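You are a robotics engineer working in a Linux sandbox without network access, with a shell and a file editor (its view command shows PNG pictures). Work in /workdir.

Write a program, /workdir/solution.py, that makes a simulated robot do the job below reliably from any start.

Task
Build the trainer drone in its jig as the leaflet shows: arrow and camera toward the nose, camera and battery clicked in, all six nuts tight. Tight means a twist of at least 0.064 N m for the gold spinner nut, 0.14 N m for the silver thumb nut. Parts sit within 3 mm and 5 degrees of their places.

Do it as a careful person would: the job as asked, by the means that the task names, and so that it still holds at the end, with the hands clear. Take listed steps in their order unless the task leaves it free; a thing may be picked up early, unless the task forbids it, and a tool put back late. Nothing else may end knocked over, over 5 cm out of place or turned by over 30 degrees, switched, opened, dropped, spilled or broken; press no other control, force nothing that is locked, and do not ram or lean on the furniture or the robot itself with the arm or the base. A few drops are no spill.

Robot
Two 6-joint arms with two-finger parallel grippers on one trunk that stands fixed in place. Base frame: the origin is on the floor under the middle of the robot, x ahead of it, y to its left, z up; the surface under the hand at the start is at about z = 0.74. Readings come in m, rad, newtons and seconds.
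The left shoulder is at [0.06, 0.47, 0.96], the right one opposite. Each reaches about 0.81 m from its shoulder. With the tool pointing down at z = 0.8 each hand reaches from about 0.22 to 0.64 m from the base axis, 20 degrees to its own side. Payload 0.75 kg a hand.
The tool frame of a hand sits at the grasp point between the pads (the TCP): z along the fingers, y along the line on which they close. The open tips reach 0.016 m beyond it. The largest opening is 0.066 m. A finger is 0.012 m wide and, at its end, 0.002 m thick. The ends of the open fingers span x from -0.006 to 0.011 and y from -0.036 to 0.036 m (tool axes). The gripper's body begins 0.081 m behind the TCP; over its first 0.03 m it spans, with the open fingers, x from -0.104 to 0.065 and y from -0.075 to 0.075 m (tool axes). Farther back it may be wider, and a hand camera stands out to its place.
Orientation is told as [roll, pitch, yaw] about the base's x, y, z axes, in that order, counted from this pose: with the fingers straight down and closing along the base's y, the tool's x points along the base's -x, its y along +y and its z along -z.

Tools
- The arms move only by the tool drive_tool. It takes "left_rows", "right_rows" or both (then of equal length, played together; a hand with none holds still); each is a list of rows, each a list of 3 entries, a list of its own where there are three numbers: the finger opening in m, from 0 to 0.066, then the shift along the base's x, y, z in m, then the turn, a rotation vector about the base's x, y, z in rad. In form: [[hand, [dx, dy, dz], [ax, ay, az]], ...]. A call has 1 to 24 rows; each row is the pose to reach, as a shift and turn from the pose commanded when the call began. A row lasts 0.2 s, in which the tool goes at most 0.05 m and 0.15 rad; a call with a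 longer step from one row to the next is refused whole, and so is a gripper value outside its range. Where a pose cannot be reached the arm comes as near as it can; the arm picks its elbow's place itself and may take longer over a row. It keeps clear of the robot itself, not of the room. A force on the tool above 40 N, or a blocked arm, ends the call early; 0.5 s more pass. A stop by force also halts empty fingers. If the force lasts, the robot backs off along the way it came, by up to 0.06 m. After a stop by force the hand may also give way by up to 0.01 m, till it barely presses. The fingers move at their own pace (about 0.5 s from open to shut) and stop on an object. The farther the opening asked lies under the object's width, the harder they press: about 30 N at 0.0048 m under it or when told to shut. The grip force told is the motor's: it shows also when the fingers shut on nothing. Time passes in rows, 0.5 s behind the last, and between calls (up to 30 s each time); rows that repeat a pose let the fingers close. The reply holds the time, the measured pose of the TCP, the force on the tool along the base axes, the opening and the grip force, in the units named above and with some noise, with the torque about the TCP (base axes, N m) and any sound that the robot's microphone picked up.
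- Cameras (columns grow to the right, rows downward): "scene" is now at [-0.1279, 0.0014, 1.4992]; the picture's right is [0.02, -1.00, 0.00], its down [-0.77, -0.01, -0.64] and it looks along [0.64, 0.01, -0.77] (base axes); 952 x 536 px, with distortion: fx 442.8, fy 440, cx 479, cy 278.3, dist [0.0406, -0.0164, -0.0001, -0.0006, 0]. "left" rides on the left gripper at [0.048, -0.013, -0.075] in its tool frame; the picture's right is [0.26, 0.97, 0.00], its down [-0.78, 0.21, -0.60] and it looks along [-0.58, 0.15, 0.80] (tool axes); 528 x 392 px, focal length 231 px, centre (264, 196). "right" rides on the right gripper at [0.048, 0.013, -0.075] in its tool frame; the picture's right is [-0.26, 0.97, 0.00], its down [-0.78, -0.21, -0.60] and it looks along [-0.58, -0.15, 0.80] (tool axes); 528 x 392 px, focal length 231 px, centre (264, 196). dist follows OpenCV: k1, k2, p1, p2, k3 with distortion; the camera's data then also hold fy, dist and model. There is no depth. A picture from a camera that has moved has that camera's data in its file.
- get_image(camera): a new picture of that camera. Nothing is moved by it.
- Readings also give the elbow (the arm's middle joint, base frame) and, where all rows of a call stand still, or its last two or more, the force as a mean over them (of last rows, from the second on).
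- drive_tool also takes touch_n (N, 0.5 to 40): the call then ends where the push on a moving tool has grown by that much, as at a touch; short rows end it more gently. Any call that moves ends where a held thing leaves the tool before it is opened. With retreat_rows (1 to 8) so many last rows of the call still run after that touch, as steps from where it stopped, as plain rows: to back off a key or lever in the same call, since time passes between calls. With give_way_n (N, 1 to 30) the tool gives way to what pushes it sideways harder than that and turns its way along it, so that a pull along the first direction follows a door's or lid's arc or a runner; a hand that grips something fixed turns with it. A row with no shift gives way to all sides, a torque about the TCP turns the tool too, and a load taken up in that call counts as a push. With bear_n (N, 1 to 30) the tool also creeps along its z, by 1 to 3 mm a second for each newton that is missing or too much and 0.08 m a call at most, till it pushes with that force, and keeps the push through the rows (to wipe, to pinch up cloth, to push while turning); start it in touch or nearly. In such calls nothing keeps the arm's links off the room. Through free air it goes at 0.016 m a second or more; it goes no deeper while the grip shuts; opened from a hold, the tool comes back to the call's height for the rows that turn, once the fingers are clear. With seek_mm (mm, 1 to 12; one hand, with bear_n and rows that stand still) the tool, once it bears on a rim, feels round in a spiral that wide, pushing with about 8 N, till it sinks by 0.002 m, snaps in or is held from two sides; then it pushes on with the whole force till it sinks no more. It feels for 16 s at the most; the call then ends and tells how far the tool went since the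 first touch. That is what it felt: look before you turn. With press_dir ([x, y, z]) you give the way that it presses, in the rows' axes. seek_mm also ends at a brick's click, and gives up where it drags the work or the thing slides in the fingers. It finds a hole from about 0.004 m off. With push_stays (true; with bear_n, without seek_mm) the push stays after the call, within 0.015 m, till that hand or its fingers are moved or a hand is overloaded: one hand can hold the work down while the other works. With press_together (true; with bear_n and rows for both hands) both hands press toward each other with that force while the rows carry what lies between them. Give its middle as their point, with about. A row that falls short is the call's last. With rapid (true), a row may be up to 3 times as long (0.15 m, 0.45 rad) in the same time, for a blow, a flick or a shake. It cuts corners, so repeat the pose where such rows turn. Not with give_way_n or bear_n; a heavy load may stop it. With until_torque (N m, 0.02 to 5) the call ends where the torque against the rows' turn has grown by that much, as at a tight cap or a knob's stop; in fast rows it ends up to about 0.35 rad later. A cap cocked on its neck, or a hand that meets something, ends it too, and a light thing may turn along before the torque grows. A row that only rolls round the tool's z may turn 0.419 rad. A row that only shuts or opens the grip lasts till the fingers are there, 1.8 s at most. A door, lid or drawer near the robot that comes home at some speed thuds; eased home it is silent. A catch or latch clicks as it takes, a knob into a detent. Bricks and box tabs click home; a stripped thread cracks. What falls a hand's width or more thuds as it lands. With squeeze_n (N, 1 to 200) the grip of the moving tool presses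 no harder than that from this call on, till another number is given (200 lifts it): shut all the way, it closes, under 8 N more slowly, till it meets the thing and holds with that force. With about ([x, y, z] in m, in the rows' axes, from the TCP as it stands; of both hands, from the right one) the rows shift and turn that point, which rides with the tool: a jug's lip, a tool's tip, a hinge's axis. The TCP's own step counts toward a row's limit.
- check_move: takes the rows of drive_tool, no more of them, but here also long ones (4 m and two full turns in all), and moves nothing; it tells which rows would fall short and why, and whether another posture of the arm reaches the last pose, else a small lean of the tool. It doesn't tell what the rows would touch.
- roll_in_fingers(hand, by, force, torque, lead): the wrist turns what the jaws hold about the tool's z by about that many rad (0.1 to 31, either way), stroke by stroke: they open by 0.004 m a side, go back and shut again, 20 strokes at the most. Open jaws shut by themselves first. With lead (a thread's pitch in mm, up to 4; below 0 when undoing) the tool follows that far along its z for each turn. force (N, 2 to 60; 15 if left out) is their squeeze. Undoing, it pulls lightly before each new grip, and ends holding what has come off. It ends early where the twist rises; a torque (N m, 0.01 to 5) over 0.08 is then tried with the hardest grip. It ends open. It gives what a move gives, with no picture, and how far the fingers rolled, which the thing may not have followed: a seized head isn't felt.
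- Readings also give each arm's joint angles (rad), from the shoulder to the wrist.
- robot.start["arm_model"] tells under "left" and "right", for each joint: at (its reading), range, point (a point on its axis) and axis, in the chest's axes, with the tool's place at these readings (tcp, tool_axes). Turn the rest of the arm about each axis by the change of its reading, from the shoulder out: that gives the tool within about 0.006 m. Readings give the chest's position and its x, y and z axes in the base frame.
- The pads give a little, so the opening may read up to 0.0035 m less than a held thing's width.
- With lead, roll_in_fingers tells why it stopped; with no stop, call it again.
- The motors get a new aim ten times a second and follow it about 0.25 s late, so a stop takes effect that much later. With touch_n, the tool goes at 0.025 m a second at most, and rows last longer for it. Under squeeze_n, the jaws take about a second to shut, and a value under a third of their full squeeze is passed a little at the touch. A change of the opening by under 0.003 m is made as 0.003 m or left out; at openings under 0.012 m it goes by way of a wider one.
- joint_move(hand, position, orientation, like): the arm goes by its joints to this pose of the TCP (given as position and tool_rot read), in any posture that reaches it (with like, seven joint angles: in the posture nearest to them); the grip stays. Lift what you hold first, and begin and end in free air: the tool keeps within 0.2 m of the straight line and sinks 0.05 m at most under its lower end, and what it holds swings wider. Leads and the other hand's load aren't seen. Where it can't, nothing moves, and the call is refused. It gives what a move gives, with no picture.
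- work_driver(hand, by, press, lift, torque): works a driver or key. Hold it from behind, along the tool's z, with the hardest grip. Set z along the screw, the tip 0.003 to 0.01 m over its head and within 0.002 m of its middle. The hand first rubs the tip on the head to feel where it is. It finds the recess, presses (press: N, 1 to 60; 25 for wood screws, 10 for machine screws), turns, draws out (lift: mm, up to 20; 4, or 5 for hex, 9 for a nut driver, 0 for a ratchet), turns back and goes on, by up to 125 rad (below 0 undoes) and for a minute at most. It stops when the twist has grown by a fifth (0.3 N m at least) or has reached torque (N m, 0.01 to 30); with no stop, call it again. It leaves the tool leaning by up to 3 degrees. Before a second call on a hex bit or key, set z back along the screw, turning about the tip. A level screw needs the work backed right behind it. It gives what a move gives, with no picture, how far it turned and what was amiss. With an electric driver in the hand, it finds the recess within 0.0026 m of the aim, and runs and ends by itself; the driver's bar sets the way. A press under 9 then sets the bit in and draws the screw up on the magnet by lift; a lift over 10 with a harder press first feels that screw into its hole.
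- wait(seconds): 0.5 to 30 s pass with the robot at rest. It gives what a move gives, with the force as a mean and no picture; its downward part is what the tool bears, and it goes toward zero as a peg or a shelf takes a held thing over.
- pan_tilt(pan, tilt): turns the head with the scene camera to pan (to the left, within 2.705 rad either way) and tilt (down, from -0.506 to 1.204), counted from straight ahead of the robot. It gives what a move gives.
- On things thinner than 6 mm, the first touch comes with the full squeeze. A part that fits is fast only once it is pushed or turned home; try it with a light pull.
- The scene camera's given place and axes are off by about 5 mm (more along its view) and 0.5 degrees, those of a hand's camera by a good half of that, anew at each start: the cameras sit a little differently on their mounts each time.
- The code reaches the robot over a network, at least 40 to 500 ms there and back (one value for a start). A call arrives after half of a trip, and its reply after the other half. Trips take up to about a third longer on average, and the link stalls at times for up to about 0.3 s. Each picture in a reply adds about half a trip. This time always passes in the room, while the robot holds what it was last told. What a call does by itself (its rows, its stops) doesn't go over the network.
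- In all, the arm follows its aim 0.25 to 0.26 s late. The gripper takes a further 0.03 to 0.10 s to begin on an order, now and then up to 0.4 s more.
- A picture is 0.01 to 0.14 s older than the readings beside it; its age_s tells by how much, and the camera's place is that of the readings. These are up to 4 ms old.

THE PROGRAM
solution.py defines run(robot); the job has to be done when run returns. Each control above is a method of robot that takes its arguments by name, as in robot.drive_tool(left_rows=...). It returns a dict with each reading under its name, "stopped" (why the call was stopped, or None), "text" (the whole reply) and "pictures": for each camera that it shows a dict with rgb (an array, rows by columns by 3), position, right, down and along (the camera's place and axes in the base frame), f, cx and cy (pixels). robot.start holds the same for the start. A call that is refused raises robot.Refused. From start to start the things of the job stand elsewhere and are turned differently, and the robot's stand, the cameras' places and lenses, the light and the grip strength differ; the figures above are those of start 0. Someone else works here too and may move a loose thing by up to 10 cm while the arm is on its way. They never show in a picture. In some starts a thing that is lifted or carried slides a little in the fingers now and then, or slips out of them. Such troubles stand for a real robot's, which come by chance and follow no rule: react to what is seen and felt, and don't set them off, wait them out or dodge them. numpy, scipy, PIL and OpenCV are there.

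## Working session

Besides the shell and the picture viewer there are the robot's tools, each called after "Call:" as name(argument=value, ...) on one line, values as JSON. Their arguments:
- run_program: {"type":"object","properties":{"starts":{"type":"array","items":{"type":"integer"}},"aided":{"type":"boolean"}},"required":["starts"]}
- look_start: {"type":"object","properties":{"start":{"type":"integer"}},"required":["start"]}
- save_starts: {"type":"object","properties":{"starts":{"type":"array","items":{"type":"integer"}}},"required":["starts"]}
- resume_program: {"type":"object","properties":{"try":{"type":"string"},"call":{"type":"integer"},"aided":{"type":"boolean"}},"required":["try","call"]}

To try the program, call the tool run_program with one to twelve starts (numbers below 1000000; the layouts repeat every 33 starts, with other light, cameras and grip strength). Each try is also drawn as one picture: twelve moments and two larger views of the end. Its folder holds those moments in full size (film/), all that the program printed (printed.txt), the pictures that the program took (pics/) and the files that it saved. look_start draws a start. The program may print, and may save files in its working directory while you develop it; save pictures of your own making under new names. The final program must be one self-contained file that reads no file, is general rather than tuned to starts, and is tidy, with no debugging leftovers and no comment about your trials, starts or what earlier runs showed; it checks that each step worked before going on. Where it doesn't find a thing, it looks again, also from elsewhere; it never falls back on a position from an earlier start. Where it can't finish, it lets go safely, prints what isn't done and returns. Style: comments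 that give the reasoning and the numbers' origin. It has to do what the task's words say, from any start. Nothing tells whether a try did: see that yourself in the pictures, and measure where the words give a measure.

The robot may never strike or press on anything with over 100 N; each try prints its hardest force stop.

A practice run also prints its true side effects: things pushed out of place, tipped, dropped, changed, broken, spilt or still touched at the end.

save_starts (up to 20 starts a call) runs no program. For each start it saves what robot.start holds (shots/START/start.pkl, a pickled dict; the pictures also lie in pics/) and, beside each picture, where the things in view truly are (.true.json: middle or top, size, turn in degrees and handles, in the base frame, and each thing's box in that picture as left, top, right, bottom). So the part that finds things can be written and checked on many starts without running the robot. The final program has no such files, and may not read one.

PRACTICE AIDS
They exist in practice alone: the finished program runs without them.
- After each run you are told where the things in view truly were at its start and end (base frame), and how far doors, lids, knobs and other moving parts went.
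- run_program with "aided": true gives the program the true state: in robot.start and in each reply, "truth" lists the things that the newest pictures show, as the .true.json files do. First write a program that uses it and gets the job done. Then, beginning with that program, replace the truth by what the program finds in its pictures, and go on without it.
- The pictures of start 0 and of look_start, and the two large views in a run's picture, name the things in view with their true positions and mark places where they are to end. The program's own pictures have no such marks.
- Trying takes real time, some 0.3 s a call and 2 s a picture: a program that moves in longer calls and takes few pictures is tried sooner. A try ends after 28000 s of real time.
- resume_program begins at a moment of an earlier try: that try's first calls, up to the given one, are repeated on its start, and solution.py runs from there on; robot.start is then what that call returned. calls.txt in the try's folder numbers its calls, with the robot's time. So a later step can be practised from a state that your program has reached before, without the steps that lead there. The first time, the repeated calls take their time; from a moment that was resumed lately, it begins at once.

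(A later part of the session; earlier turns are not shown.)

```bash
cd /workdir/dev; cat view.py parts.py
```

```text
from shape import *
from paints import *
#--


class View:
    """A picture as from a pinhole camera at pose T, with colours relative to the bare table's."""

    def __init__(self, picture, white, T=None):
        rgb = picture['rgb']
        self.f, self.centre = picture['f'], np.array([picture['cx'], picture['cy']]) - 0.5
        if 'dist' in picture:
            K = np.array([[self.f, 0, self.centre[0]], [0, picture['fy'], self.centre[1]], [0, 0, 1]])
            pinhole = K.copy()
            pinhole[1, 1] = self.f
            maps = cv2.initUndistortRectifyMap(K, np.array(picture['dist'], float), None, pinhole,
                                               rgb.shape[1::-1], cv2.CV_32FC1)
            rgb = cv2.remap(rgb, *maps, cv2.INTER_CUBIC, borderMode=cv2.BORDER_REPLICATE)
        self.rgb, self.white = rgb, np.float32(white)
        self.size = np.array(rgb.shape[1::-1])
        self.T = camera_pose(picture) if T is None else T
        self.covered = np.zeros(rgb.shape[:2], np.uint8)

    @property
    def eye(self):
        return self.T[:3, 3]

    @property
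    def image(self):
        return self.rgb / self.white

    def cropped(self, centre, radius):
        """The part of the picture that shows a ball, or None if there is none."""
        uv = self.pixels(centre + radius * np.array([(x, y, z) for x in (-1, 1) for y in (-1, 1) for z in (-0.4, 0.6)]))
        (u0, v0), (u1, v1) = np.clip([uv.min(0), uv.max(0)], 0, self.size).astype(int)
        if min(u1 - u0, v1 - v0) < 12:
            return None
        view = copy.copy(self)
        view.rgb, view.covered = self.rgb[v0:v1, u0:u1], self.covered[v0:v1, u0:u1]
        view.centre, view.size = self.centre - (u0, v0), np.array([u1 - u0, v1 - v0])
        return view

    def mask(self, bodies):
        """Marks the pixels that bodies cover."""
        mask = np.zeros(self.rgb.shape[:2], np.uint8)
        for shape, T in bodies:
            for low, high, _, _ in shape.solids:
                corners = apply(T, np.vstack([low, high]))
                if ((corners - self.eye) @ self.T[:3, 2]).min() > 0:
                    uv = np.clip(self.pixels(corners), -9999, 9999)
                    cv2.fillConvexPoly(mask, cv2.convexHull(np.rint(uv).astype(np.int32)), 1)
        return mask

    def pixels(self, points):
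        c = (points - self.eye) @ self.T[:3, :3]
        return c[..., :2] / np.maximum(c[..., 2:], 1e-4) * self.f + self.centre

    def rays(self, uv):
        xy = (np.asarray(uv, float) - self.centre) / self.f
        return unit(np.concatenate([xy, np.ones_like(xy[..., :1])], -1)) @ self.T[:3, :3].T

    def at_height(self, uv, z):
        d = self.rays(uv)
        return self.eye + d * (z - self.eye[2]) / np.minimum(d[..., 2:], -1e-3)

    def shows(self, uv, margin=2):
        inside = np.all((uv >= margin) & (uv <= self.size - 1 - margin), -1)
        u, v = np.moveaxis(np.clip(np.rint(uv), 0, self.size - 1).astype(int), -1, 0)
        return inside & (self.covered[v, u] == 0)

    def colours(self, uv):
        """The colours at a table of image points (rows, columns, 2)."""
        return cv2.remap(self.rgb, uv.astype(np.float32), None, cv2.INTER_LINEAR, borderMode=cv2.BORDER_REPLICATE) / self.white

    def cast(self, bodies, uv):
        """For each pixel: the distance, the body and its solid (-1: none), and the paint seen there."""
        rays = self.rays(uv)
        far = np.full(len(rays), np.inf)
        body, solid, paint = (np.full(len(rays), v) for v in (-1, -1, UNKNOWN))
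        for i, (shape, T) in enumerate(bodies):
            to = apply(T, shape.middle) - self.eye
            near = np.flatnonzero(to @ to - (rays @ to) ** 2 < shape.radius ** 2)
            if len(near):
                t, which = shape.cast(apply(inv(T), self.eye), rays[near] @ T[:3, :3])
                hit = t < far[near]
                near, which = near[hit], which[hit]
                far[near], body[near], solid[near], paint[near] = t[hit], i, which, shape.paint[which]
        return far, body, solid, paint


def camera_pose(picture):
    axes = np.array([picture[k] for k in ('right', 'down', 'along')], float).T
    u, _, vt = np.linalg.svd(axes)
    return pose(u @ vt, picture['position'])


class Outline:
    """Points along the edges of a shape that a view should show, and the image edges found across them."""

    def __init__(self, view, shape, T, others, most):
        eye = apply(inv(T), view.eye)
        front1, front2 = (((eye - shape.a) * n).sum(1) > 0 for n in (shape.n1, shape.n2))
        edge = np.flatnonzero((front1 != front2) | (front1 & shape.sharp))
        a, b = (view.pixels(apply(T, p[edge])) for p in (shape.a, shape.b))
        length = np.minimum(norm(b - a), 600.0) * np.all((np.maximum(a, b) > 0) & (np.minimum(a, b) < view.size), 1)
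        ends = np.cumsum(length)
        step = max(1.5, ends[-1] / (3 * most))
        at = np.arange(step / 2, ends[-1], step)
        k = np.searchsorted(ends, at)
        edge, share = edge[k], 1 - (ends[k] - at) / length[k]
        points = shape.a[edge] + (shape.b - shape.a)[edge] * share[:, None]
        across = unit((b - a)[k] @ [[0, -1], [1, 0]])
        uv = view.pixels(apply(T, points))
        keep = np.flatnonzero(view.shows(uv))
        sides = np.vstack([uv[keep] + s * across[keep] for s in (-0.3, 0.3)])
        _, body, solid, paint = (x.reshape(2, -1) for x in view.cast([(shape, T)] + others, sides))
        own = (body == 0) & (solid == shape.owner[edge[keep]])
        keep, paint = keep[own.any(0)], paint[:, own.any(0)]
        self.view, self.paints, self.step = view, paint, step
        self.edge, self.share = edge[keep], share[keep]
        self.points, self.uv, self.across = points[keep], uv[keep], across[keep]
        # A stripe of paint under 1.5 px wide blurs into its neighbours, and its edges count for little.
        wider = view.cast([(shape, T)] + others, np.vstack([self.uv + s * self.across for s in (-1.5, 1.5)]))[3]
        self.weight = CONTRAST[paint[0], paint[1]] * np.where((wider.reshape(2, -1) == paint).all(0), 1, 0.3)

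    def search(self, reach):
        """Keeps, for each point, the few image edges within reach whose two sides suit its paints best."""
        offsets = np.arange(-2 * reach - 4, 2 * reach + 5) / 2
        line = self.uv[:, None] + offsets[:, None] * self.across[:, None]
        along = (self.across @ [[0, -1], [1, 0]])[:, None]
        profile = sum(self.view.colours(line + s * along) for s in (-1, 0, 1)) / 3
        slope = norm(profile[:, 5:-1] + profile[:, 4:-2] - profile[:, 2:-4] - profile[:, 1:-5]) / 2
        before, here, after = slope[:, :-2], slope[:, 1:-1], slope[:, 2:]
        peak = (here > before) & (here >= after) & self.view.shows(line[:, 4:-4], 1)
        where = offsets[4:-4] + 0.25 * (after - before) / np.maximum(2 * here - before - after, 1e-6)
        behind, ahead = profile[:, 1:-7], profile[:, 7:-1]
        strength = (here / (0.15 + (behind + ahead).mean(2) / 2)) ** 2
        worth = peak * strength / (strength + 0.15 ** 2)
        worth *= suits(behind, self.paints[0][:, None]) * suits(ahead, self.paints[1][:, None])
        best = np.argsort(-worth, 1)[:, :4]
        self.worth, self.found = np.take_along_axis(worth, best, 1), np.take_along_axis(where, best, 1)
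        self.found[self.worth == 0] = 0

    def pull(self, points, spread):
        """The mean gap from each projected point to the image edges near it, and the trust in it (0 to 1)."""
        gaps = self.found - ((self.view.pixels(points) - self.uv) * self.across).sum(1)[:, None]
        w = self.worth * np.exp(-0.5 * (gaps / spread) ** 2)
        total = w.sum(1)
        return (w * gaps).sum(1) / (total + 1e-9), total / (total + 0.15)

    def jacobian(self, points, centre):
        """How far the points move across their edges (px) for a shift and a turn about a centre."""
        c = (points - self.view.eye) @ self.view.T[:3, :3]
        g = np.column_stack([self.across, -(self.across * c[:, :2]).sum(1) / c[:, 2]]) * self.view.f / c[:, 2:]
        g = g @ self.view.T[:3, :3].T
        return np.hstack([g, np.cross(points - centre, g)])


def fit(views, shape, T, others, sd, reaches=(6, 3, 2), most=300, prior=None, pivot=None):
    """Moves a shape from pose T onto the image edges.

    sd (shifts, then turns about the pivot, in the world's axes) is how far it may lie from the prior pose.
    Returns the pose, the share of its outline that was found, and that outline's length in px.
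    """
    prior, pivot = T if prior is None else prior, shape.middle if pivot is None else pivot
    stiffness = np.diag(1 / np.square(sd))
    match = length = 0.0
    for reach in reaches:
        outlines = [o for o in (Outline(v, shape, T, others, most) for v in views) if len(o.uv) > 5]
        if not outlines:
            return T, 0.0, 0.0
        for o in outlines:
            o.search(reach)
        for spread in np.geomspace(0.6 * reach, max(0.6, 0.2 * reach), 5):
            centre = apply(T, pivot)
            away = np.r_[centre - apply(prior, pivot), turn_of(T[:3, :3] @ prior[:3, :3].T)]
            H, g, match, length = stiffness.copy(), -stiffness @ away, 0.0, 0.0
            for o in outlines:
                points = apply(T, o.points)
                gap, trust = o.pull(points, spread)
                J = o.jacobian(points, centre)
                # Neighbouring points share their errors: some 6 px of edge count as one measurement.
                w = trust * o.weight * min(1.0, o.step / 6) / (0.7 * spread) ** 2
                H += J.T @ (J * w[:, None])
                g += J.T @ (gap * w)
                match += trust @ o.weight * o.step
                length += o.weight.sum() * o.step
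            d = np.linalg.solve(H, g)
            T = shifted(turned(T, rot(d[3:]), centre), d[:3])
    return T, match / max(length, 1e-6), length
from view import *
#--
# The kit as measured in the cameras' pictures, in mm. Each part's z runs up from its underside as it sits in the
# drone, and x runs to the tail (for a motor arm: out to the motor).
TABLE = 0.74
STUD_X, MOTOR_X, SOCKET_X = 52.0, 123.5, -74.5
DECK, PLATE, BAR, TUBE, MOTOR, HUB = 24.0, 2.5, 5.0, 31.0, 25.0, 7.0
STUD_TOP, SHAFT_TOP = 54.0, 41.0


def hole(x, y, z0, z1, r, paint=BLACK):
    """A bore, drawn as a plug that just shows at both ends."""
    return rod(x, y, z0 - 0.02, z1 + 0.02, r, paint, sides=12)


def fence(x, y, long_x, long_y, thick, z0, z1, bevel, paint):
    """Four walls round a pocket of half sizes x and y."""
    half = [wall(x, x + thick, long_x, z0, z1, bevel, paint)] + spun([wall(y, y + thick, long_y, z0, z1, bevel, paint)], 90)
    return half + spun(half, 180)


def jig_solids():
    def tab(inner, half, mid, degrees):
        return spun([wall(inner, inner + 3.8, half, DECK, DECK + 6, 2, ORANGE, mid)], degrees)

    solids = [box(-112, 112, -112, 112, 0, 8, BEIGE), box(-92.4, 68.3, -32.4, 32.4, 8, DECK, GREY)]
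    solids += tab(64.6, 14, 0, 0) + tab(88.2, 14, 0, 180)
    for s in (-1, 1):
        solids += [rod(-83.1, s * 83.1, 8, DECK + PLATE, 12.5, RED), rod(83.1, s * 83.1, 8, DECK + PLATE, 12.5, SLATE)]
        solids += tab(28.45, 7.8, s * 67.7, s * 90) + tab(28.45, 7.8, -s * 52.9, s * 90)
    return solids


def bottom_solids():
    solids = [box(-88, 64, -28, 28, 0, PLATE, CARBON)]
    solids += [rod(x, 0, PLATE, STUD_TOP, 2.4, STEEL, sides=12) for x in (-STUD_X, STUD_X)]
    for degrees in (45, 135, 225, 315):
        solids += spun([rod(r, 0, PLATE, 7.0, 2.0, STEEL, sides=8) for r in (17.1, 31.1)], degrees)
    return solids + moved(fence(9.4, 11.5, 8.9, 8.4, 2.8, PLATE, 8.0, 1.0, YELLOW), pose(None, (SOCKET_X * MM, 0, 0)))


def arm_solids(sleeve, ring):
    motor = [rod(0, 0, 0, BAR, 15.1, CARBON), rod(0, 0, BAR, 6.5, 15.2, ring), rod(0, 0, 6.5, 22, 13.45, BLACK),
             rod(0, 0, 22, 24.3, 13.25, ring), rod(0, 0, 24.3, 24.32, 11.2, COPPER), rod(0, 0, 24.3, MOTOR, 5.5, SILVER, sides=12),
             rod(0, 0, MOTOR, 39.5, 2.4, STEEL, sides=12), rod(0, 0, 39.5, SHAFT_TOP, 2.4, STEEL, 1.2, 12)]
    motor += [spoke for degrees in (0, 60, 120) for spoke in spun([box(-11, 11, -1.27, 1.27, 24.3, 24.35, SILVER)], degrees)]
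    return ([box(10.5, MOTOR_X - 8, -6.9, 6.9, 0, BAR, CARBON), box(52.8, 97.2, -6.4, 6.4, BAR, 11.4, sleeve)]
            + [hole(x, 0, 0, BAR, 2.3, UNKNOWN) for x in (17.1, 31.1)]
            + [box(x - 1.4, x + 1.4, -7.1, 7.1, 0, 11.7, SLATE) for x in (60, 89.9)] + moved(motor, pose(None, (MOTOR_X * MM, 0, 0))))


def clamp_solids():
    solids = [box(-61, 61, -24, 24, 0, 2, CLAMP)]
    for s in (-1, 1):
        solids += [rod(s * STUD_X, 0, 2, TUBE, 5.7, RED), hole(s * STUD_X, 0, 0, TUBE, 2.8)]
        solids += [rod(s * 15.25, y, 2, 11.5, 1.2, STEEL, sides=6) for y in (-15.25, 15.25)]
    return solids


def camera_solids():
    lens = moved([rod(0, 0, 8.7, 17.8, 6.7, BLACK)], pose(rot_y(-math.pi / 2), (0, 0, 16.4 * MM)))
    screws = moved([hole(0, 0, -10.6, 10.6, 1.7, UNKNOWN)], pose(rot_x(math.pi / 2), (0, 0, 16.4 * MM)))
    return [box(-8.7, 8.7, -10.6, 10.6, 0, 26.7, YELLOW)] + lens + screws


def board_solids():
    solids = [box(-18.55, 18.55, -18.55, 18.55, 2.9, 14.4, GREEN), box(-8.4, 8.4, -8.4, 8.4, 14.4, 15.7, BLACK),
              box(12.3, 18.6, -4, 4, 14.4, 16.2, WHITE), box(0.4, 7.6, -2.35, 2.35, 15.7, 15.75, WHITE),
              prism([(-8.6, 0), (0.4, -6.3), (0.4, 6.3)], 15.7, 15.75, WHITE)]
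    for s in (-1, 1):
        solids.append(box(-6, 6, s * 12, s * 18, 14.4, 16.4, CREAM))
        for y in (-15.25, 15.25):
            solids += [rod(s * 15.25, y, 0, 16.3, 3.7, BLUE, sides=12), hole(s * 15.25, y, 0, 16.3, 1.5)]
    return solids


def tray_solids():
    return ([box(-63, 63, -22, 22, 0, PLATE, CARBON), box(-4.2, 4.2, -6.1, 6.1, PLATE, PLATE + 0.3, YELLOW)]
            + [hole(x, 0, 0, PLATE, 3.0, UNKNOWN) for x in (-STUD_X, STUD_X)]
            + fence(36.5, 18, 14.4, 20, 3.1, PLATE, 10, 1.1, TEAL))


def battery_solids():
    return [box(-35.3, 35.3, -17, 17, 0, 31.3, GREY), box(-27.8, 27.8, -12.7, 12.7, 31, 32, ORANGE),
            box(-30, 30, -17.5, 17.5, 9.6, 24.7, ORANGE)]


def thumb_solids():
    return [rod(0, 0, 0, 3, 6, SILVER), rod(0, 0, 3, 13, 9.8, SILVER), hole(0, 0, 0, 13, 2.5)]


def spinner_solids():
    profile = [(0, 6.9), (10, 6.9), (13.4, 5.9), (18.4, 3.0), (19.8, 0.8)]
    return ([rod(0, 0, z0, z1, r0, GOLD, r1, 16) for (z0, r0), (z1, r1) in zip(profile, profile[1:])]
            + [hole(0, 0, 0, 1, 2.5)])


def propeller_solids(paint, hand):
    # Sections of a blade: its radius, then y and z of the low edge and of the high edge.
    sections = [(6, -4.2, 1.9, 4.5, 6.1), (14, -5.9, 1.3, 7.9, 6.6), (24, -8.1, 1.4, 11.3, 6.7),
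                (34, -8.0, 2.1, 11.4, 6.7), (46, -7.1, 3.1, 8.8, 6.0), (56, -5.8, 4.0, 4.9, 5.6), (63.5, -2.0, 4.8, -1.3, 4.8)]
    blade = []
    for (x0, a0, za0, b0, zb0), (x1, a1, za1, b1, zb1) in zip(sections, sections[1:]):
        ring = np.array([(x0, a0, za0), (x1, a1, za1), (x1, b1, zb1), (x0, b0, zb0)])[::hand] * (1, hand, 1)
        blade.append(loft(ring - (0, 0, 0.3), ring + (0, 0, 0.3), paint))
    return [rod(0, 0, 0, HUB, 6.3, paint), hole(0, 0, 0, HUB, 2.55, UNKNOWN)] + blade + spun(blade, 120) + spun(blade, 240)


def rack_solids():
    half = [box(28, 40, -121, 121, 0, 10, WOOD), box(-28, 28, 112, 121, 0, 6, WOOD)]
    return half + spun(half, 180)


def peg_board_solids():
    return [box(-84, 84, -84, 84, 0, 6, WOOD)] + [peg for x in (-67, 67) for y in (-67, 67) for peg in (
        rod(x, y, 6, 20, 4.5, WOOD, sides=12), rod(x, y, 20, 25, 2, STEEL, sides=6))]


def leaflet_solids():
    """An A3 sheet on a board that leans back."""
    low, high = ([(x, -210, z), (x + 3, -210, z), (x + 3, 210, z), (x, 210, z)] for x, z in ((0, 0), (142, 265)))
    return [loft(low, high, PAPER)]


UPRIGHT = [np.eye(3)]
ON_SIDE = [rot_x(math.pi / 2), rot_x(-math.pi / 2)]
ON_END = [rot_y(math.pi / 2), rot_y(-math.pi / 2)]
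UPTURNED = [rot_x(math.pi)]


def across(axis, x, y, z, width, cost=0.0):
    """A place to grip: the fingers close on a point along an axis of the part (0, 1, 2)."""
    return [(np.array([x, y, z]) * MM, np.eye(3)[axis] * s, width * MM, cost) for s in (-1, 1)]


def round_about(x, z, width, cost=0.0, ways=24):
    """Places to grip an upright cylinder, from all sides."""
    return [(np.array([x, 0, z]) * MM, rot_z(2 * math.pi * k / ways)[0], width * MM, cost) for k in range(ways)]


# A hold that costs this much or more is too uncertain for fitting a part, but will do to bring it nearer.
ROUGH = 2.0


def askew(holds, degrees, width):
    """The same holds with the fingers turned about the part's z, where the reach allows no square grip."""
    return [(centre, rot_z(math.radians(degrees) * s) @ axis, width * MM, ROUGH + degrees / 45)
            for centre, axis, _, _ in holds for s in (-1, 1)]


BOARD_HOLDS = across(1, 0, 0, 8.5, 37.1) + across(0, 0, 0, 8.5, 37.1, 0.1)
BOARD_HOLDS += askew(BOARD_HOLDS, 15, 43) + askew(BOARD_HOLDS, 30, 50) + askew(BOARD_HOLDS[:2], 45, 50.5)
TRAY_HOLDS = [hold for x in (-13, 0, 13) for z in (4.0, 6.5) for hold in across(1, x, 0, z, 44, abs(x) / 100 + z / 40)]
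TRAY_HOLDS += askew(across(1, -6, 0, 6.5, 44) + across(1, 6, 0, 6.5, 44), 25, 56)
ARM_HOLDS = (across(1, 62, 0, 6.5, 13.9) + across(1, 84, 0, 6.5, 13.9, 0.1) + round_about(MOTOR_X, 15, 27, 1.4))
PROP_HOLDS = [(rot_z(k * 2 * math.pi / 3) @ c, rot_z(k * 2 * math.pi / 3) @ a, w, cost) for k in range(3)
              for z, cost in ((2.0, 0), (3.5, 0.1), (5.0, 0.4), (6.2, 0.8)) for c, a, w, _ in across(1, 7.5, 0, z, 13)]


class Kind:
    """A sort of part.

    key: the paint by which it is spotted. fold: how often it repeats round its z (0: it is round).
    rests: how it usually lies; falls: how else it may lie after a fall. slants: it may lie on other things.
    sure: the share of its outline that a true sighting shows at the least. holds: where it can be gripped.
    """

    def __init__(self, name, solids, key, fold=1, rests=UPRIGHT, falls=(), slants=False, sure=0.54, holds=()):
        self.name, self.shape, self.key, self.fold, self.slants = name, Shape(solids), key, fold, slants
        self.rests, self.falls, self.sure, self.holds = list(rests), list(falls), sure, holds
        if fold != 1:
            self.shape.middle[:2] = 0
            self.shape.radius = norm(np.vstack([self.shape.a, self.shape.b]) - self.shape.middle).max()

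    def resting(self, R, xy=(0, 0)):
        """Its pose when it lies on the table, turned by R, with its middle over xy."""
        corners = np.vstack([self.shape.a, self.shape.b]) @ R.T
        return pose(R, (*(xy - (R @ self.shape.middle)[:2]), TABLE - corners[:, 2].min()))

    def levelled(self, T):
        """The nearest pose to T in which it lies flat in one of its ways, and by how much T is tilted from that."""
        ups = [T[:3, :3] @ R[2] for R in self.rests + self.falls]
        if not self.fold:
            ups = [T[:3, 2], unit(UP - T[2, 2] * T[:3, 2])]
        up = max(ups, key=lambda up: up[2])
        tilt = math.acos(min(1.0, up[2]))
        return turned(T, rot(unit(np.cross(up, UP)) * tilt), apply(T, self.shape.middle)), tilt


JIG = Kind('jig', jig_solids(), RED)
RACK = Kind('rack', rack_solids(), WOOD, 2, sure=0.44)
PEG_BOARD = Kind('peg board', peg_board_solids(), WOOD, 4, sure=0.48)
LEAFLET = Kind('leaflet', leaflet_solids(), PAPER)
BOTTOM = Kind('bottom plate', bottom_solids(), YELLOW, falls=ON_SIDE, slants=True, sure=0.5,
              holds=round_about(-STUD_X, 36, 4.8) + round_about(STUD_X, 36, 4.8, 0.2))
RED_ARM = Kind('red motor arm', arm_solids(RED, CRIMSON), RED, falls=ON_SIDE, sure=0.45, holds=ARM_HOLDS)
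GREY_ARM = Kind('grey motor arm', arm_solids(SLATE, SILVER), SLATE, falls=ON_SIDE, holds=ARM_HOLDS)
CLAMP_PLATE = Kind('clamp plate', clamp_solids(), RED, 2, falls=ON_SIDE, slants=True,
                   holds=round_about(-STUD_X, 18, 11.4) + round_about(STUD_X, 18, 11.4))
CAMERA = Kind('camera', camera_solids(), YELLOW, rests=ON_SIDE + UPRIGHT, falls=ON_END + UPTURNED,
              holds=across(1, 0, 0, 17, 21.2) + across(0, -4.55, 0, 16.4, 26.5, 0.3) + across(2, 0, 0, 13.35, 26.7))
BOARD = Kind('autopilot board', board_solids(), BLUE, falls=ON_SIDE + ON_END + UPTURNED, holds=BOARD_HOLDS)
TRAY = Kind('battery plate', tray_solids(), TEAL, 2, falls=UPTURNED, slants=True, holds=TRAY_HOLDS)
THUMB_NUT = Kind('thumb nut', thumb_solids(), SILVER, 0, falls=ON_SIDE[:1], sure=0.62,
                 holds=round_about(0, 8, 19.6) + round_about(0, 11, 19.6, 0.6))
BATTERY = Kind('battery', battery_solids(), ORANGE, 2, falls=ON_SIDE[:1] + UPTURNED,
               holds=[hold for x in (-15, 0, 15) for hold in across(1, x, 0, 19, 34.5, abs(x) / 40)] + across(2, 0, 0, 16, 32))
BLUE_PROP = Kind('blue propeller', propeller_solids(BLUE, 1), BLUE, 3, slants=True, sure=0.65, holds=PROP_HOLDS)
WHITE_PROP = Kind('white propeller', propeller_solids(WHITE, -1), WHITE, 3, slants=True, sure=0.68, holds=PROP_HOLDS)
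SPINNER = Kind('spinner nut', spinner_solids(), GOLD, 0, rests=ON_SIDE[:1] + UPRIGHT, sure=0.55,
               holds=round_about(0, 6.5, 13.8))
# In the order in which they are looked for: a large or vivid part explains away what might pass for a plainer one.
KIT = {BOTTOM: 1, CLAMP_PLATE: 1, TRAY: 1, BLUE_PROP: 2, WHITE_PROP: 2, BATTERY: 1, RED_ARM: 2, GREY_ARM: 2,
       BOARD: 1, CAMERA: 1, SPINNER: 4, THUMB_NUT: 2}
# How each kind goes in: the part that locates it (None: the nearest motor), how far above its seat it first meets
# pins or walls, and the points on it that do so (mm).
for kinds, host, entry, mates in (
        ([BOTTOM], JIG, 6, [(-88, 0, PLATE), (64, 0, PLATE)]), ([RED_ARM, GREY_ARM], BOTTOM, 4.5, [(17.1, 0, BAR), (31.1, 0, BAR)]),
        ([CLAMP_PLATE], BOTTOM, 46.5, [(-STUD_X, 0, TUBE), (STUD_X, 0, TUBE)]), ([CAMERA], BOTTOM, 5.5, [(0, 0, 26.7)]),
        ([BOARD], CLAMP_PLATE, 9.5, [(15.25, 15.25, 16.3), (-15.25, -15.25, 16.3)]), ([BATTERY], TRAY, 7.5, [(0, 0, 32)]),
        ([TRAY], BOTTOM, 15.5, [(-STUD_X, 0, PLATE), (STUD_X, 0, PLATE)]), ([THUMB_NUT], BOTTOM, 13, [(0, 0, 13)]),
        ([BLUE_PROP, WHITE_PROP], None, 16, [(0, 0, HUB)]), ([SPINNER], None, 9, [(0, 0, 19.8)])):
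    for kind in kinds:
        kind.host, kind.entry, kind.mates = host, entry * MM, np.array(mates) * MM
```

```bash
cd /workdir/dev; cat arm.py find.py hand.py
```

```text
from parts import *
#--
# Both arms, from robot.start["arm_model"]: waist, shoulder, elbow, forearm roll, wrist pitch, wrist roll.
SHOULDER = {'left': np.array([0.0598, 0.47, 0.96]), 'right': np.array([0.0598, -0.47, 0.96])}
MIRROR = {'left': -1, 'right': 1}
UPPER_ARM, CRANK, FOREARM, WRIST = math.hypot(0.3, 0.06), math.atan2(0.06, 0.3), 0.3, 0.2
# The joints' ranges, less a margin for their offsets and slack. The elbow and the wrist also keep a bend, as
# near a straight joint a small step of the tool is a large one for the arm.
LOWEST = np.array([-1.2, -0.9, 0.58, -2.0, 0.25, -2.95])
HIGHEST = np.array([1.9, 1.19, 2.6, 2.0, 2.1, 2.95])
DOWN = np.diag([-1.0, 1.0, -1.0])
WIDEST = 0.066


def forward(side, q):
    s = MIRROR[side]
    upper = rot_z(s * q[0]) @ rot_y(q[1])
    fore = upper @ rot_y(q[2])
    R = fore @ rot_z(s * q[3]) @ rot_y(q[4]) @ rot_z(s * q[5])
    return pose(R, SHOULDER[side] + upper @ (0.06, 0, 0.3) + fore[:, 2] * FOREARM + R[:, 2] * WRIST)


def inverse(side, T):
    """The joint angles for one tool pose or a stack of them. Out of reach, the elbow comes out straight."""
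    s, R = MIRROR[side], T[..., :3, :3]
    w = T[..., :3, 3] - R[..., 2] * WRIST - SHOULDER[side]
    d = np.clip(norm(w), 0.05, UPPER_ARM + FOREARM - 1e-9)
    waist = np.arctan2(w[..., 1], w[..., 0])
    shoulder = (np.arctan2(norm(w[..., :2]), w[..., 2]) - CRANK
                - np.arccos((UPPER_ARM ** 2 + d ** 2 - FOREARM ** 2) / (2 * UPPER_ARM * d)))
    elbow = CRANK + np.arccos((d ** 2 - UPPER_ARM ** 2 - FOREARM ** 2) / (2 * UPPER_ARM * FOREARM))
    ca, sa, cb, sb = (f(a)[..., None] for a in (waist, shoulder + elbow) for f in (np.cos, np.sin))
    out, y = ca * R[..., 0, :] + sa * R[..., 1, :], ca * R[..., 1, :] - sa * R[..., 0, :]
    x, z = cb * out - sb * R[..., 2, :], sb * out + cb * R[..., 2, :]
    return np.stack([s * waist, shoulder, elbow, s * np.arctan2(y[..., 2], x[..., 2]),
                     np.arccos(np.clip(z[..., 2], -1, 1)), s * np.arctan2(z[..., 1], -z[..., 0])], -1)


def tool_turn(heading, lean):
    """The tool leaning from straight down toward a heading, with its camera on the low side."""
    return rot_z(heading) @ rot_y(-lean) @ DOWN


# A finger in sections along the tool's z: z, then its x and its y (from the inner face of the tip), in mm.
FINGER_SECTIONS = np.array([(16, -1.75, 8.19, 0, 1.17), (-28, -18.1, 16.8, 4.53, 20.6), (-42, -23.3, 19.8, 6.0, 25.5),
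                            (-62, -31, 22, 8.0, 27.5), (-82, -22, 21, 9.0, 28)])


def finger_solids(width):
    rings = [[(x0, y0, z), (x1, y0, z), (x1, y1, z), (x0, y1, z)] for z, x0, x1, y0, y1 in FINGER_SECTIONS]
    one = [loft(low, high, FINGER) for high, low in zip(rings, rings[1:])]
    one += moved([rod(0, 0, 7, 26, 9.5, FINGER, sides=12)], pose(rot_x(-math.pi / 2), (17.5 * MM, 0, -52 * MM)))
    one = moved(one, pose(None, (0, width / 2, 0)))
    return one + [(low[::-1] * (1, -1, 1), high[::-1] * (1, -1, 1), paint, smooth) for low, high, paint, smooth in one]
from arm import *
#--
BINS = 8


class Pattern:
    """The edges of a resting part as seen from above, round the spot that its key paint marks."""

    def __init__(self, kind, R):
        T = kind.resting(R)
        above = View({'rgb': np.zeros((800, 800, 3), np.uint8), 'f': 3000.0, 'cx': 400.5, 'cy': 400.5}, 1, pose(DOWN, (0, 0, 2.5)))
        o = Outline(above, kind.shape, T, [], 400)
        vivid = np.where(o.paints == UNKNOWN, -1, SCATTER[o.paints] + 0.2 * abs(LIGHT[o.paints] - 1))
        paints = np.where(vivid[0] > vivid[1], *o.paints)
        # Edges are drawn by their weight, and every paint gets a share however little of it there is.
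        share = np.cumsum(o.weight * (o.weight > 0.5) * (paints != UNKNOWN) / np.sqrt(np.bincount(paints)[paints]))
        k = np.searchsorted(share, (np.arange(64) + 0.5) / 64 * share[-1])
        points, keyed = apply(T, o.points[k]), paints[k] == kind.key
        # Of several patches of the key paint, the one nearest its first edge is taken.
        first = points[np.argmax(keyed)]
        self.anchor = points[keyed & (norm(points - first) < 0.045)].mean(0)
        self.spot = points[keyed & (norm(points - first) < 0.045)] - self.anchor
        self.points, self.paints = points - self.anchor, paints[k]
        self.along = unit((kind.shape.b - kind.shape.a)[o.edge[k]]) @ R.T
        self.T, self.radius = shifted(T, -self.anchor), norm(self.points[:, :2]).max()
        upright = R[2, 2] > 0.9
        self.period = 2 * math.pi / (kind.fold or 1e6) if upright else 2 * math.pi


PATTERNS = {}


class Finder:
    """Tries a part at all places and turns in one view, with edges and paints smeared so that a near miss scores."""

    def __init__(self, view):
        self.view, self.cache, self.explained = view, {}, np.zeros_like(view.covered)
        image = cv2.GaussianBlur(view.image, (0, 0), 0.7)
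        gx, gy = (cv2.Sobel(image, -1, *d, scale=0.125) for d in ((1, 0), (0, 1)))
        xx, xy, yy = (gx * gx).sum(2), (gx * gy).sum(2), (gy * gy).sum(2)
        strength = (xx + yy) / (0.15 + image.mean(2)) ** 2
        strength = strength / (strength + 0.05 ** 2) * (view.covered == 0)
        angle = np.arctan2(2 * xy, xx - yy)
        self.edges = np.stack([strength * np.maximum(0, np.cos(angle - 2 * math.pi * k / BINS)) ** 2
                               for k in range(BINS)]).astype(np.float32)

    def smeared(self, paint, reach):
        if (paint, reach) not in self.cache:
            disc = cv2.getStructuringElement(cv2.MORPH_ELLIPSE, (2 * reach + 1,) * 2)
            if paint is None:
                layers = np.stack([cv2.blur(cv2.dilate(e, disc), (3, 3)) for e in self.edges])
            else:
                layers = cv2.dilate(likeness(self.view.image, paint).astype(np.float32) * (self.view.covered == 0), disc)
            self.cache[paint, reach] = layers.astype(np.float16)
        return self.cache[paint, reach]

    def lookup(self, points):
        uv = self.view.pixels(points)
        u, v = np.moveaxis(np.clip(np.rint(uv), 0, self.view.size - 1).astype(int), -1, 0)
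        return u, v, self.view.shows(uv, 0)

    def score(self, pattern, places, turns, reach):
        """The score of each place (rows) at each turn (columns); edges out of sight count for a little."""
        points = np.einsum('tij,pj->tpi', turns, pattern.points)
        u, v, shown = self.lookup(places[:, None, None] + points)
        middle = places.mean(0) + points
        d = self.view.pixels(middle + MM * np.einsum('tij,pj->tpi', turns, pattern.along)) - self.view.pixels(middle)
        bins = np.rint(np.arctan2(d[..., 0], -d[..., 1]) * BINS / math.pi).astype(int) % BINS
        value = self.smeared(None, reach)[bins, v, u].astype(np.float32)
        for paint in np.unique(pattern.paints):
            k = pattern.paints == paint
            value[..., k] *= 0.15 + 0.85 * self.smeared(paint, reach)[v[..., k], u[..., k]].astype(np.float32)
        return np.where(shown, value, 0.25).mean(2)

    def guesses(self, kind, R, centre, span, count, lift=0.0, apart=0.5):
        """The likeliest distinct poses of a kind that rests as R, with its key paint within span of a centre.

        Poses in one place count as distinct when they are turned apart by so many rad.
        """
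        name = kind, R.round(3).tobytes()
        if name not in PATTERNS:
            PATTERNS[name] = Pattern(kind, R)
        pattern = PATTERNS[name]
        pixel = norm(self.view.eye - (*centre, TABLE)) / self.view.f
        step = max(1.5 * pixel, 0.035 * pattern.radius, 1.5 * MM)
        reach = int(np.clip(round(step / pixel), 1, 5))
        x, y = (np.arange(c - s, c + s, step) for c, s in zip(centre, np.broadcast_to(span, 2)))
        places = np.stack([*np.meshgrid(x, y), np.full((len(y), len(x)), pattern.anchor[2] + lift)], -1).reshape(-1, 3)
        u, v, shown = self.lookup(places)
        places = places[shown & (self.explained[v, u] == 0)]
        # Only the places that have edges of the key paint round them are worth turning the part on.
        a, r = np.arange(12) * math.pi / 6, np.resize(np.quantile(norm(pattern.spot[:, :2]), (0.3, 0.7)), 12)
        u, v, _ = self.lookup(places[:, None] + np.column_stack([r * np.cos(a), r * np.sin(a), 0 * a]))
        edge = self.smeared(None, reach).max(0)
        promise = (self.smeared(kind.key, reach + 1)[v, u].astype(np.float32) * edge[v, u]).mean(1)
        yaws = np.arange(0, pattern.period, 1.6 * step / pattern.radius)
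        turns = np.array([rot_z(yaw) for yaw in yaws])
        order = np.argsort(-promise)[:30000 // len(yaws)]
        places = places[order[promise[order] > 0.12]]
        if not len(places):
            return []
        # Edge directions are worked out once for each patch of the table.
        patch = np.unique(np.rint(places[:, :2] / 0.06), axis=0, return_inverse=True)[1].ravel()
        scores = np.zeros((len(places), len(yaws)))
        for k in range(patch.max() + 1):
            scores[patch == k] = self.score(pattern, places[patch == k], turns, reach)
        found = []
        while len(found) < count and scores.max() > 0.3:
            i, j = np.unravel_index(scores.argmax(), scores.shape)
            found.append((scores[i, j], pose(turns[j], places[i]) @ pattern.T))
            scores[np.ix_(norm(places - places[i]) < max(0.012, 0.3 * pattern.radius),
                          abs(wrap(yaws - yaws[j], pattern.period)) < apart)] = 0
        return found
from find import *
#--
# The point of the pads that is set on a hold: 3 mm up from the fingertips, in the middle of their width.
PAD = np.array([3.0, 0, 13.0]) * MM
# The torque of each joint for each radian by which it is held off its aim (N m), from the readings under load.
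STIFFNESS = np.array([43, 265, 227, 78, 37, 10])


class Trouble(Exception):
    """Something did not go as it should; the step is to be looked at afresh."""


def reachable(q):
    return np.all((q > LOWEST) & (q < HIGHEST), -1)


def between(A, B, share):
    return pose(rot(share * turn_of(B[:3, :3] @ A[:3, :3].T)) @ A[:3, :3], A[:3, 3] + share * (B[:3, 3] - A[:3, 3]))


def gap(A, B):
    """How far apart two poses are: in m, and in rad."""
    return norm(A[:3, 3] - B[:3, 3]), norm(turn_of(A[:3, :3] @ B[:3, :3].T))


class Hand:
    """One arm, steered by where its tool truly is: the joints' readings plus their calibrated offsets."""

    def __init__(self, robot, side):
        self.robot, self.side = robot, side
        self.calibrate(np.zeros(15))
        self.trim = np.zeros((3, 6))
        self.take(robot.start)
        self.opening = WIDEST
        self.aim = self.reading
        self.synced = False
        self.told_mount = self.mount = inv(self.reading) @ camera_pose(robot.start['pictures'][side])
        self.white = self.load = None

    def calibrate(self, errors):
        """errors: the joints' offsets, a shift of the shoulder, and a shift and a turn of the tool on its wrist."""
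        self.errors, self.offsets = errors, errors[:6]
        self.base, self.tip = pose(None, errors[6:9]), pose(rot(errors[12:]), errors[9:12])

    def tool_at(self, q):
        return self.base @ forward(self.side, q) @ self.tip

    def joints_for(self, T):
        return inverse(self.side, inv(self.base) @ T @ inv(self.tip))

    def take(self, reply):
        side = self.side
        turn = Rotation.from_euler('xyz', reply[side + '_tool_rot']).as_matrix()
        self.reading = pose(turn @ DOWN, reply[side + '_position'])
        self.width, self.reply = reply[side + '_width'], reply

    @property
    def q(self):
        return inverse(self.side, self.reading) + self.offsets

    @property
    def T(self):
        return self.tool_at(self.q)

    def lag(self, q, way):
        """How far each joint comes to rest from its aim, after moving up (way 1), down (-1) or not at all (0).

        Sag and friction were measured in free air; the shoulder's both grow with the reach.
        """
        reach = norm(forward(self.side, q)[:2, 3] - SHOULDER[self.side][:2])
        sag = np.array([0, 7 + 40 * reach, 5, -1, 0.5, 0]) / 1000
        friction = np.array([2.5, 11 + 18 * reach, 5, 2, 4.5, 2.2]) / 1000
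        return sag - way * friction + self.trim[np.rint(way).astype(int), range(6)]

    def send(self, aims, **options):
        """Plays a list of aims for the joints. Returns why it was stopped, or None."""
        poses, last = [], self.aim
        for q in aims:
            T = forward(self.side, q - self.offsets)
            shift, turn = gap(T, last)
            # A row may take 0.05 m and 0.15 rad.
            rows = int(max(shift / 0.048, turn / 0.145)) + 1
            poses += [between(last, T, (k + 1) / rows) for k in range(rows)]
            last = T
        for first in range(0, len(poses), 24):
            chunk = poses[first:first + 24]
            rows = [[self.opening, (T[:3, 3] - self.aim[:3, 3]).tolist(), turn_of(T[:3, :3] @ self.aim[:3, :3].T).tolist()]
                    for T in chunk]
            self.take(self.robot.drive_tool(**{self.side + '_rows': rows}, **options))
            self.aim = chunk[-1]
            if self.reply['stopped']:
                self.lose_aim()
                return self.reply['stopped']
        return None

    def lose_aim(self):
        """After a stop the robot's aim is not known; it can only lie within the joints' slack."""
        self.aim = forward(self.side, self.q - self.offsets - self.lag(self.q, np.zeros(6)))
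        self.synced = False

    def sync(self, q=None):
        """A joint move, in free air, sets the robot's aim outright."""
        q = self.q if q is None else q
        aim = q - self.offsets - self.lag(q, np.zeros(6))
        T = forward(self.side, aim)
        self.take(self.robot.joint_move(hand=self.side, position=T[:3, 3].tolist(), like=np.insert(aim, 2, 0).tolist(),
                                        orientation=Rotation.from_matrix(T[:3, :3] @ DOWN).as_euler('xyz').tolist()))
        self.aim, self.synced = T, not self.reply['stopped']

    def follow(self, path, free=True, **options):
        """Takes the joints along a path, each aim leading by the joint's lag, and leaves them in the middle of
        their slack, where they don't creep. Free moves also refine the lags."""
        start, way, aims = self.q, np.zeros(6), []
        path = np.vstack([start, path])
        moves = np.ptp(path, axis=0) > 0.0008
        for before, q in zip(path, path[1:]):
            way = np.where(moves & (abs(q - before) > 1e-5), np.sign(q - before), way)
            if not aims:
                aims.append(start - self.lag(start, 0.8 * way))
            aims.append(q - self.lag(q, way))
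        stopped = self.send(aims + [aims[-1]] * 2 + [path[-1] - self.lag(path[-1], np.zeros(6))], **options)
        if free and not stopped and self.synced:
            gain = np.array([0.15, 0.35, 0.08, 0.08, 0.08, 0.08]) * (way != 0)
            self.trim[way.astype(int), range(6)] += gain * np.clip(self.q - path[-1], -0.01, 0.01)
        return stopped

    def line(self, goal, speed=0.1, start=None):
        """Joint angles along the straight way to a pose, row by row, slowing toward the end."""
        start = self.T if start is None else start
        shift, turn = gap(goal, start)
        rows = int(1.5 * max(shift, 0.2 * turn) / (0.2 * speed)) + 1
        shares = np.sin(np.arange(1, rows + 1) / rows * math.pi / 2)
        return self.joints_for(np.array([between(start, goal, s) for s in shares]))

    def go(self, goal, speed=0.1, **options):
        return self.follow(self.line(goal, speed), **options)

    def swing(self, q, start=None):
        """Joint angles along the way to q that turns all joints evenly."""
        start = self.q if start is None else start
        rows = int(np.max(abs(q - start) / (0.06, 0.06, 0.09, 0.12, 0.12, 0.125))) + 2
        return start + (q - start) * (np.arange(1, rows + 1) / rows)[:, None]

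    def settle(self, goal, within, tries=5, point=(0, 0, 0), height=1.5 * MM):
        """Nudges the tool until a point that rides with it is near enough to its goal. Returns the miss across."""
        for k in range(tries + 1):
            miss = apply(self.T, point) - apply(goal, point)
            log('  settle', miss * 1e3, (self.q - self.joints_for(goal)) * 1e3)  #D
            if (norm(miss[:2]) < within and abs(miss[2]) < height) or k == tries:
                return norm(miss[:2])
            if self.go(goal, 0.03):
                raise Trouble('the hand was stopped')

    def push(self, force, point):
        """The change of the joints' aims that makes a point of the tool push on what it touches with a force."""
        q = self.q
        levers = np.array([apply(self.tool_at(q + 1e-4 * step), point) - apply(self.tool_at(q), point) for step in np.eye(6)]) / 1e-4
        return levers @ force / STIFFNESS

    def press(self, newtons, point=PAD):
        """Presses straight down for a second and eases off again. Returns whether something clicked."""
        q, lead = self.q, self.push(-newtons * UP, point)
        rest, start = q - self.lag(q, np.zeros(6)), q - self.lag(q, np.clip(lead / 0.01, -1, 1))
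        self.send([start + share * lead for share in (0.2, 0.4, 0.6, 0.8, 1, 1, 1, 1, 1)])
        log('press', newtons, show(inv(self.tool_at(q)) @ self.T), (self.q - q) * 1e3, lead * 1e3, np.array(self.reply[self.side + '_wrist_force']))  #D
        clicked = 'click' in self.reply['text']
        self.send([start + share * lead for share in (0.7, 0.4, 0.1)] + [rest] * 2)
        return clicked

    def set_opening(self, opening, rows=4, **options):
        self.opening = float(np.clip(opening, 0, WIDEST))
        self.take(self.robot.drive_tool(**{self.side + '_rows': [[self.opening, [0, 0, 0], [0, 0, 0]]] * rows}, **options))
        if self.reply['stopped']:
            self.lose_aim()

    def look(self):
        return Shot(self, self.robot.get_image(camera=self.side)['pictures'][self.side])

    def viewpoint(self, target, distance, R, uv=(264, 80)):
        """The tool's pose, turned by R, from which its camera shows a point at a pixel and a distance."""
        ray = unit(np.array([(uv[0] - 264) / 231, (uv[1] - 196) / 231, 1]))
        return pose(R, target - R @ apply(self.mount, ray * distance))


def table_colour(view):
    """The bare table fills most of the bench in any picture; the brighter half of it is out of the shadows."""
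    grid = np.stack([*np.meshgrid(np.arange(0.28, 0.72, 0.01), np.arange(-0.5, 0.5, 0.01)), np.full((100, 44), TABLE)], -1)
    uv = view.pixels(grid)
    colours = view.colours(uv)[view.shows(uv)]
    light = colours.mean(1)
    return np.median(colours[light >= np.median(light)], 0) if len(light) > 100 else None


class Shot(View):
    """A hand camera's picture, with the fingers in it marked as covered."""

    def __init__(self, hand, picture):
        super().__init__(picture, 1.0)
        self.hand, self.width = hand, hand.width
        self.joints = inverse(hand.side, self.T @ inv(hand.told_mount))
        self.fingers = Shape(finger_solids(hand.width))
        self.place()
        self.table = table_colour(self)
        if hand.white is not None:
            self.white = hand.white

    def place(self):
        """Works out the camera's pose by the hand's present calibration."""
        self.tool = self.hand.tool_at(self.joints + self.hand.offsets)
        self.T = self.tool @ self.hand.mount
        self.covered = cv2.dilate(self.mask([(self.fingers, self.tool)]), np.ones((5, 5), np.uint8))

    def bare(self, T=None):
        """The same picture with nothing marked as covered, for things that lie in front of the fingers."""
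        view = copy.copy(self)
        view.covered, view.T = np.zeros_like(self.covered), self.T if T is None else T
        return view
```

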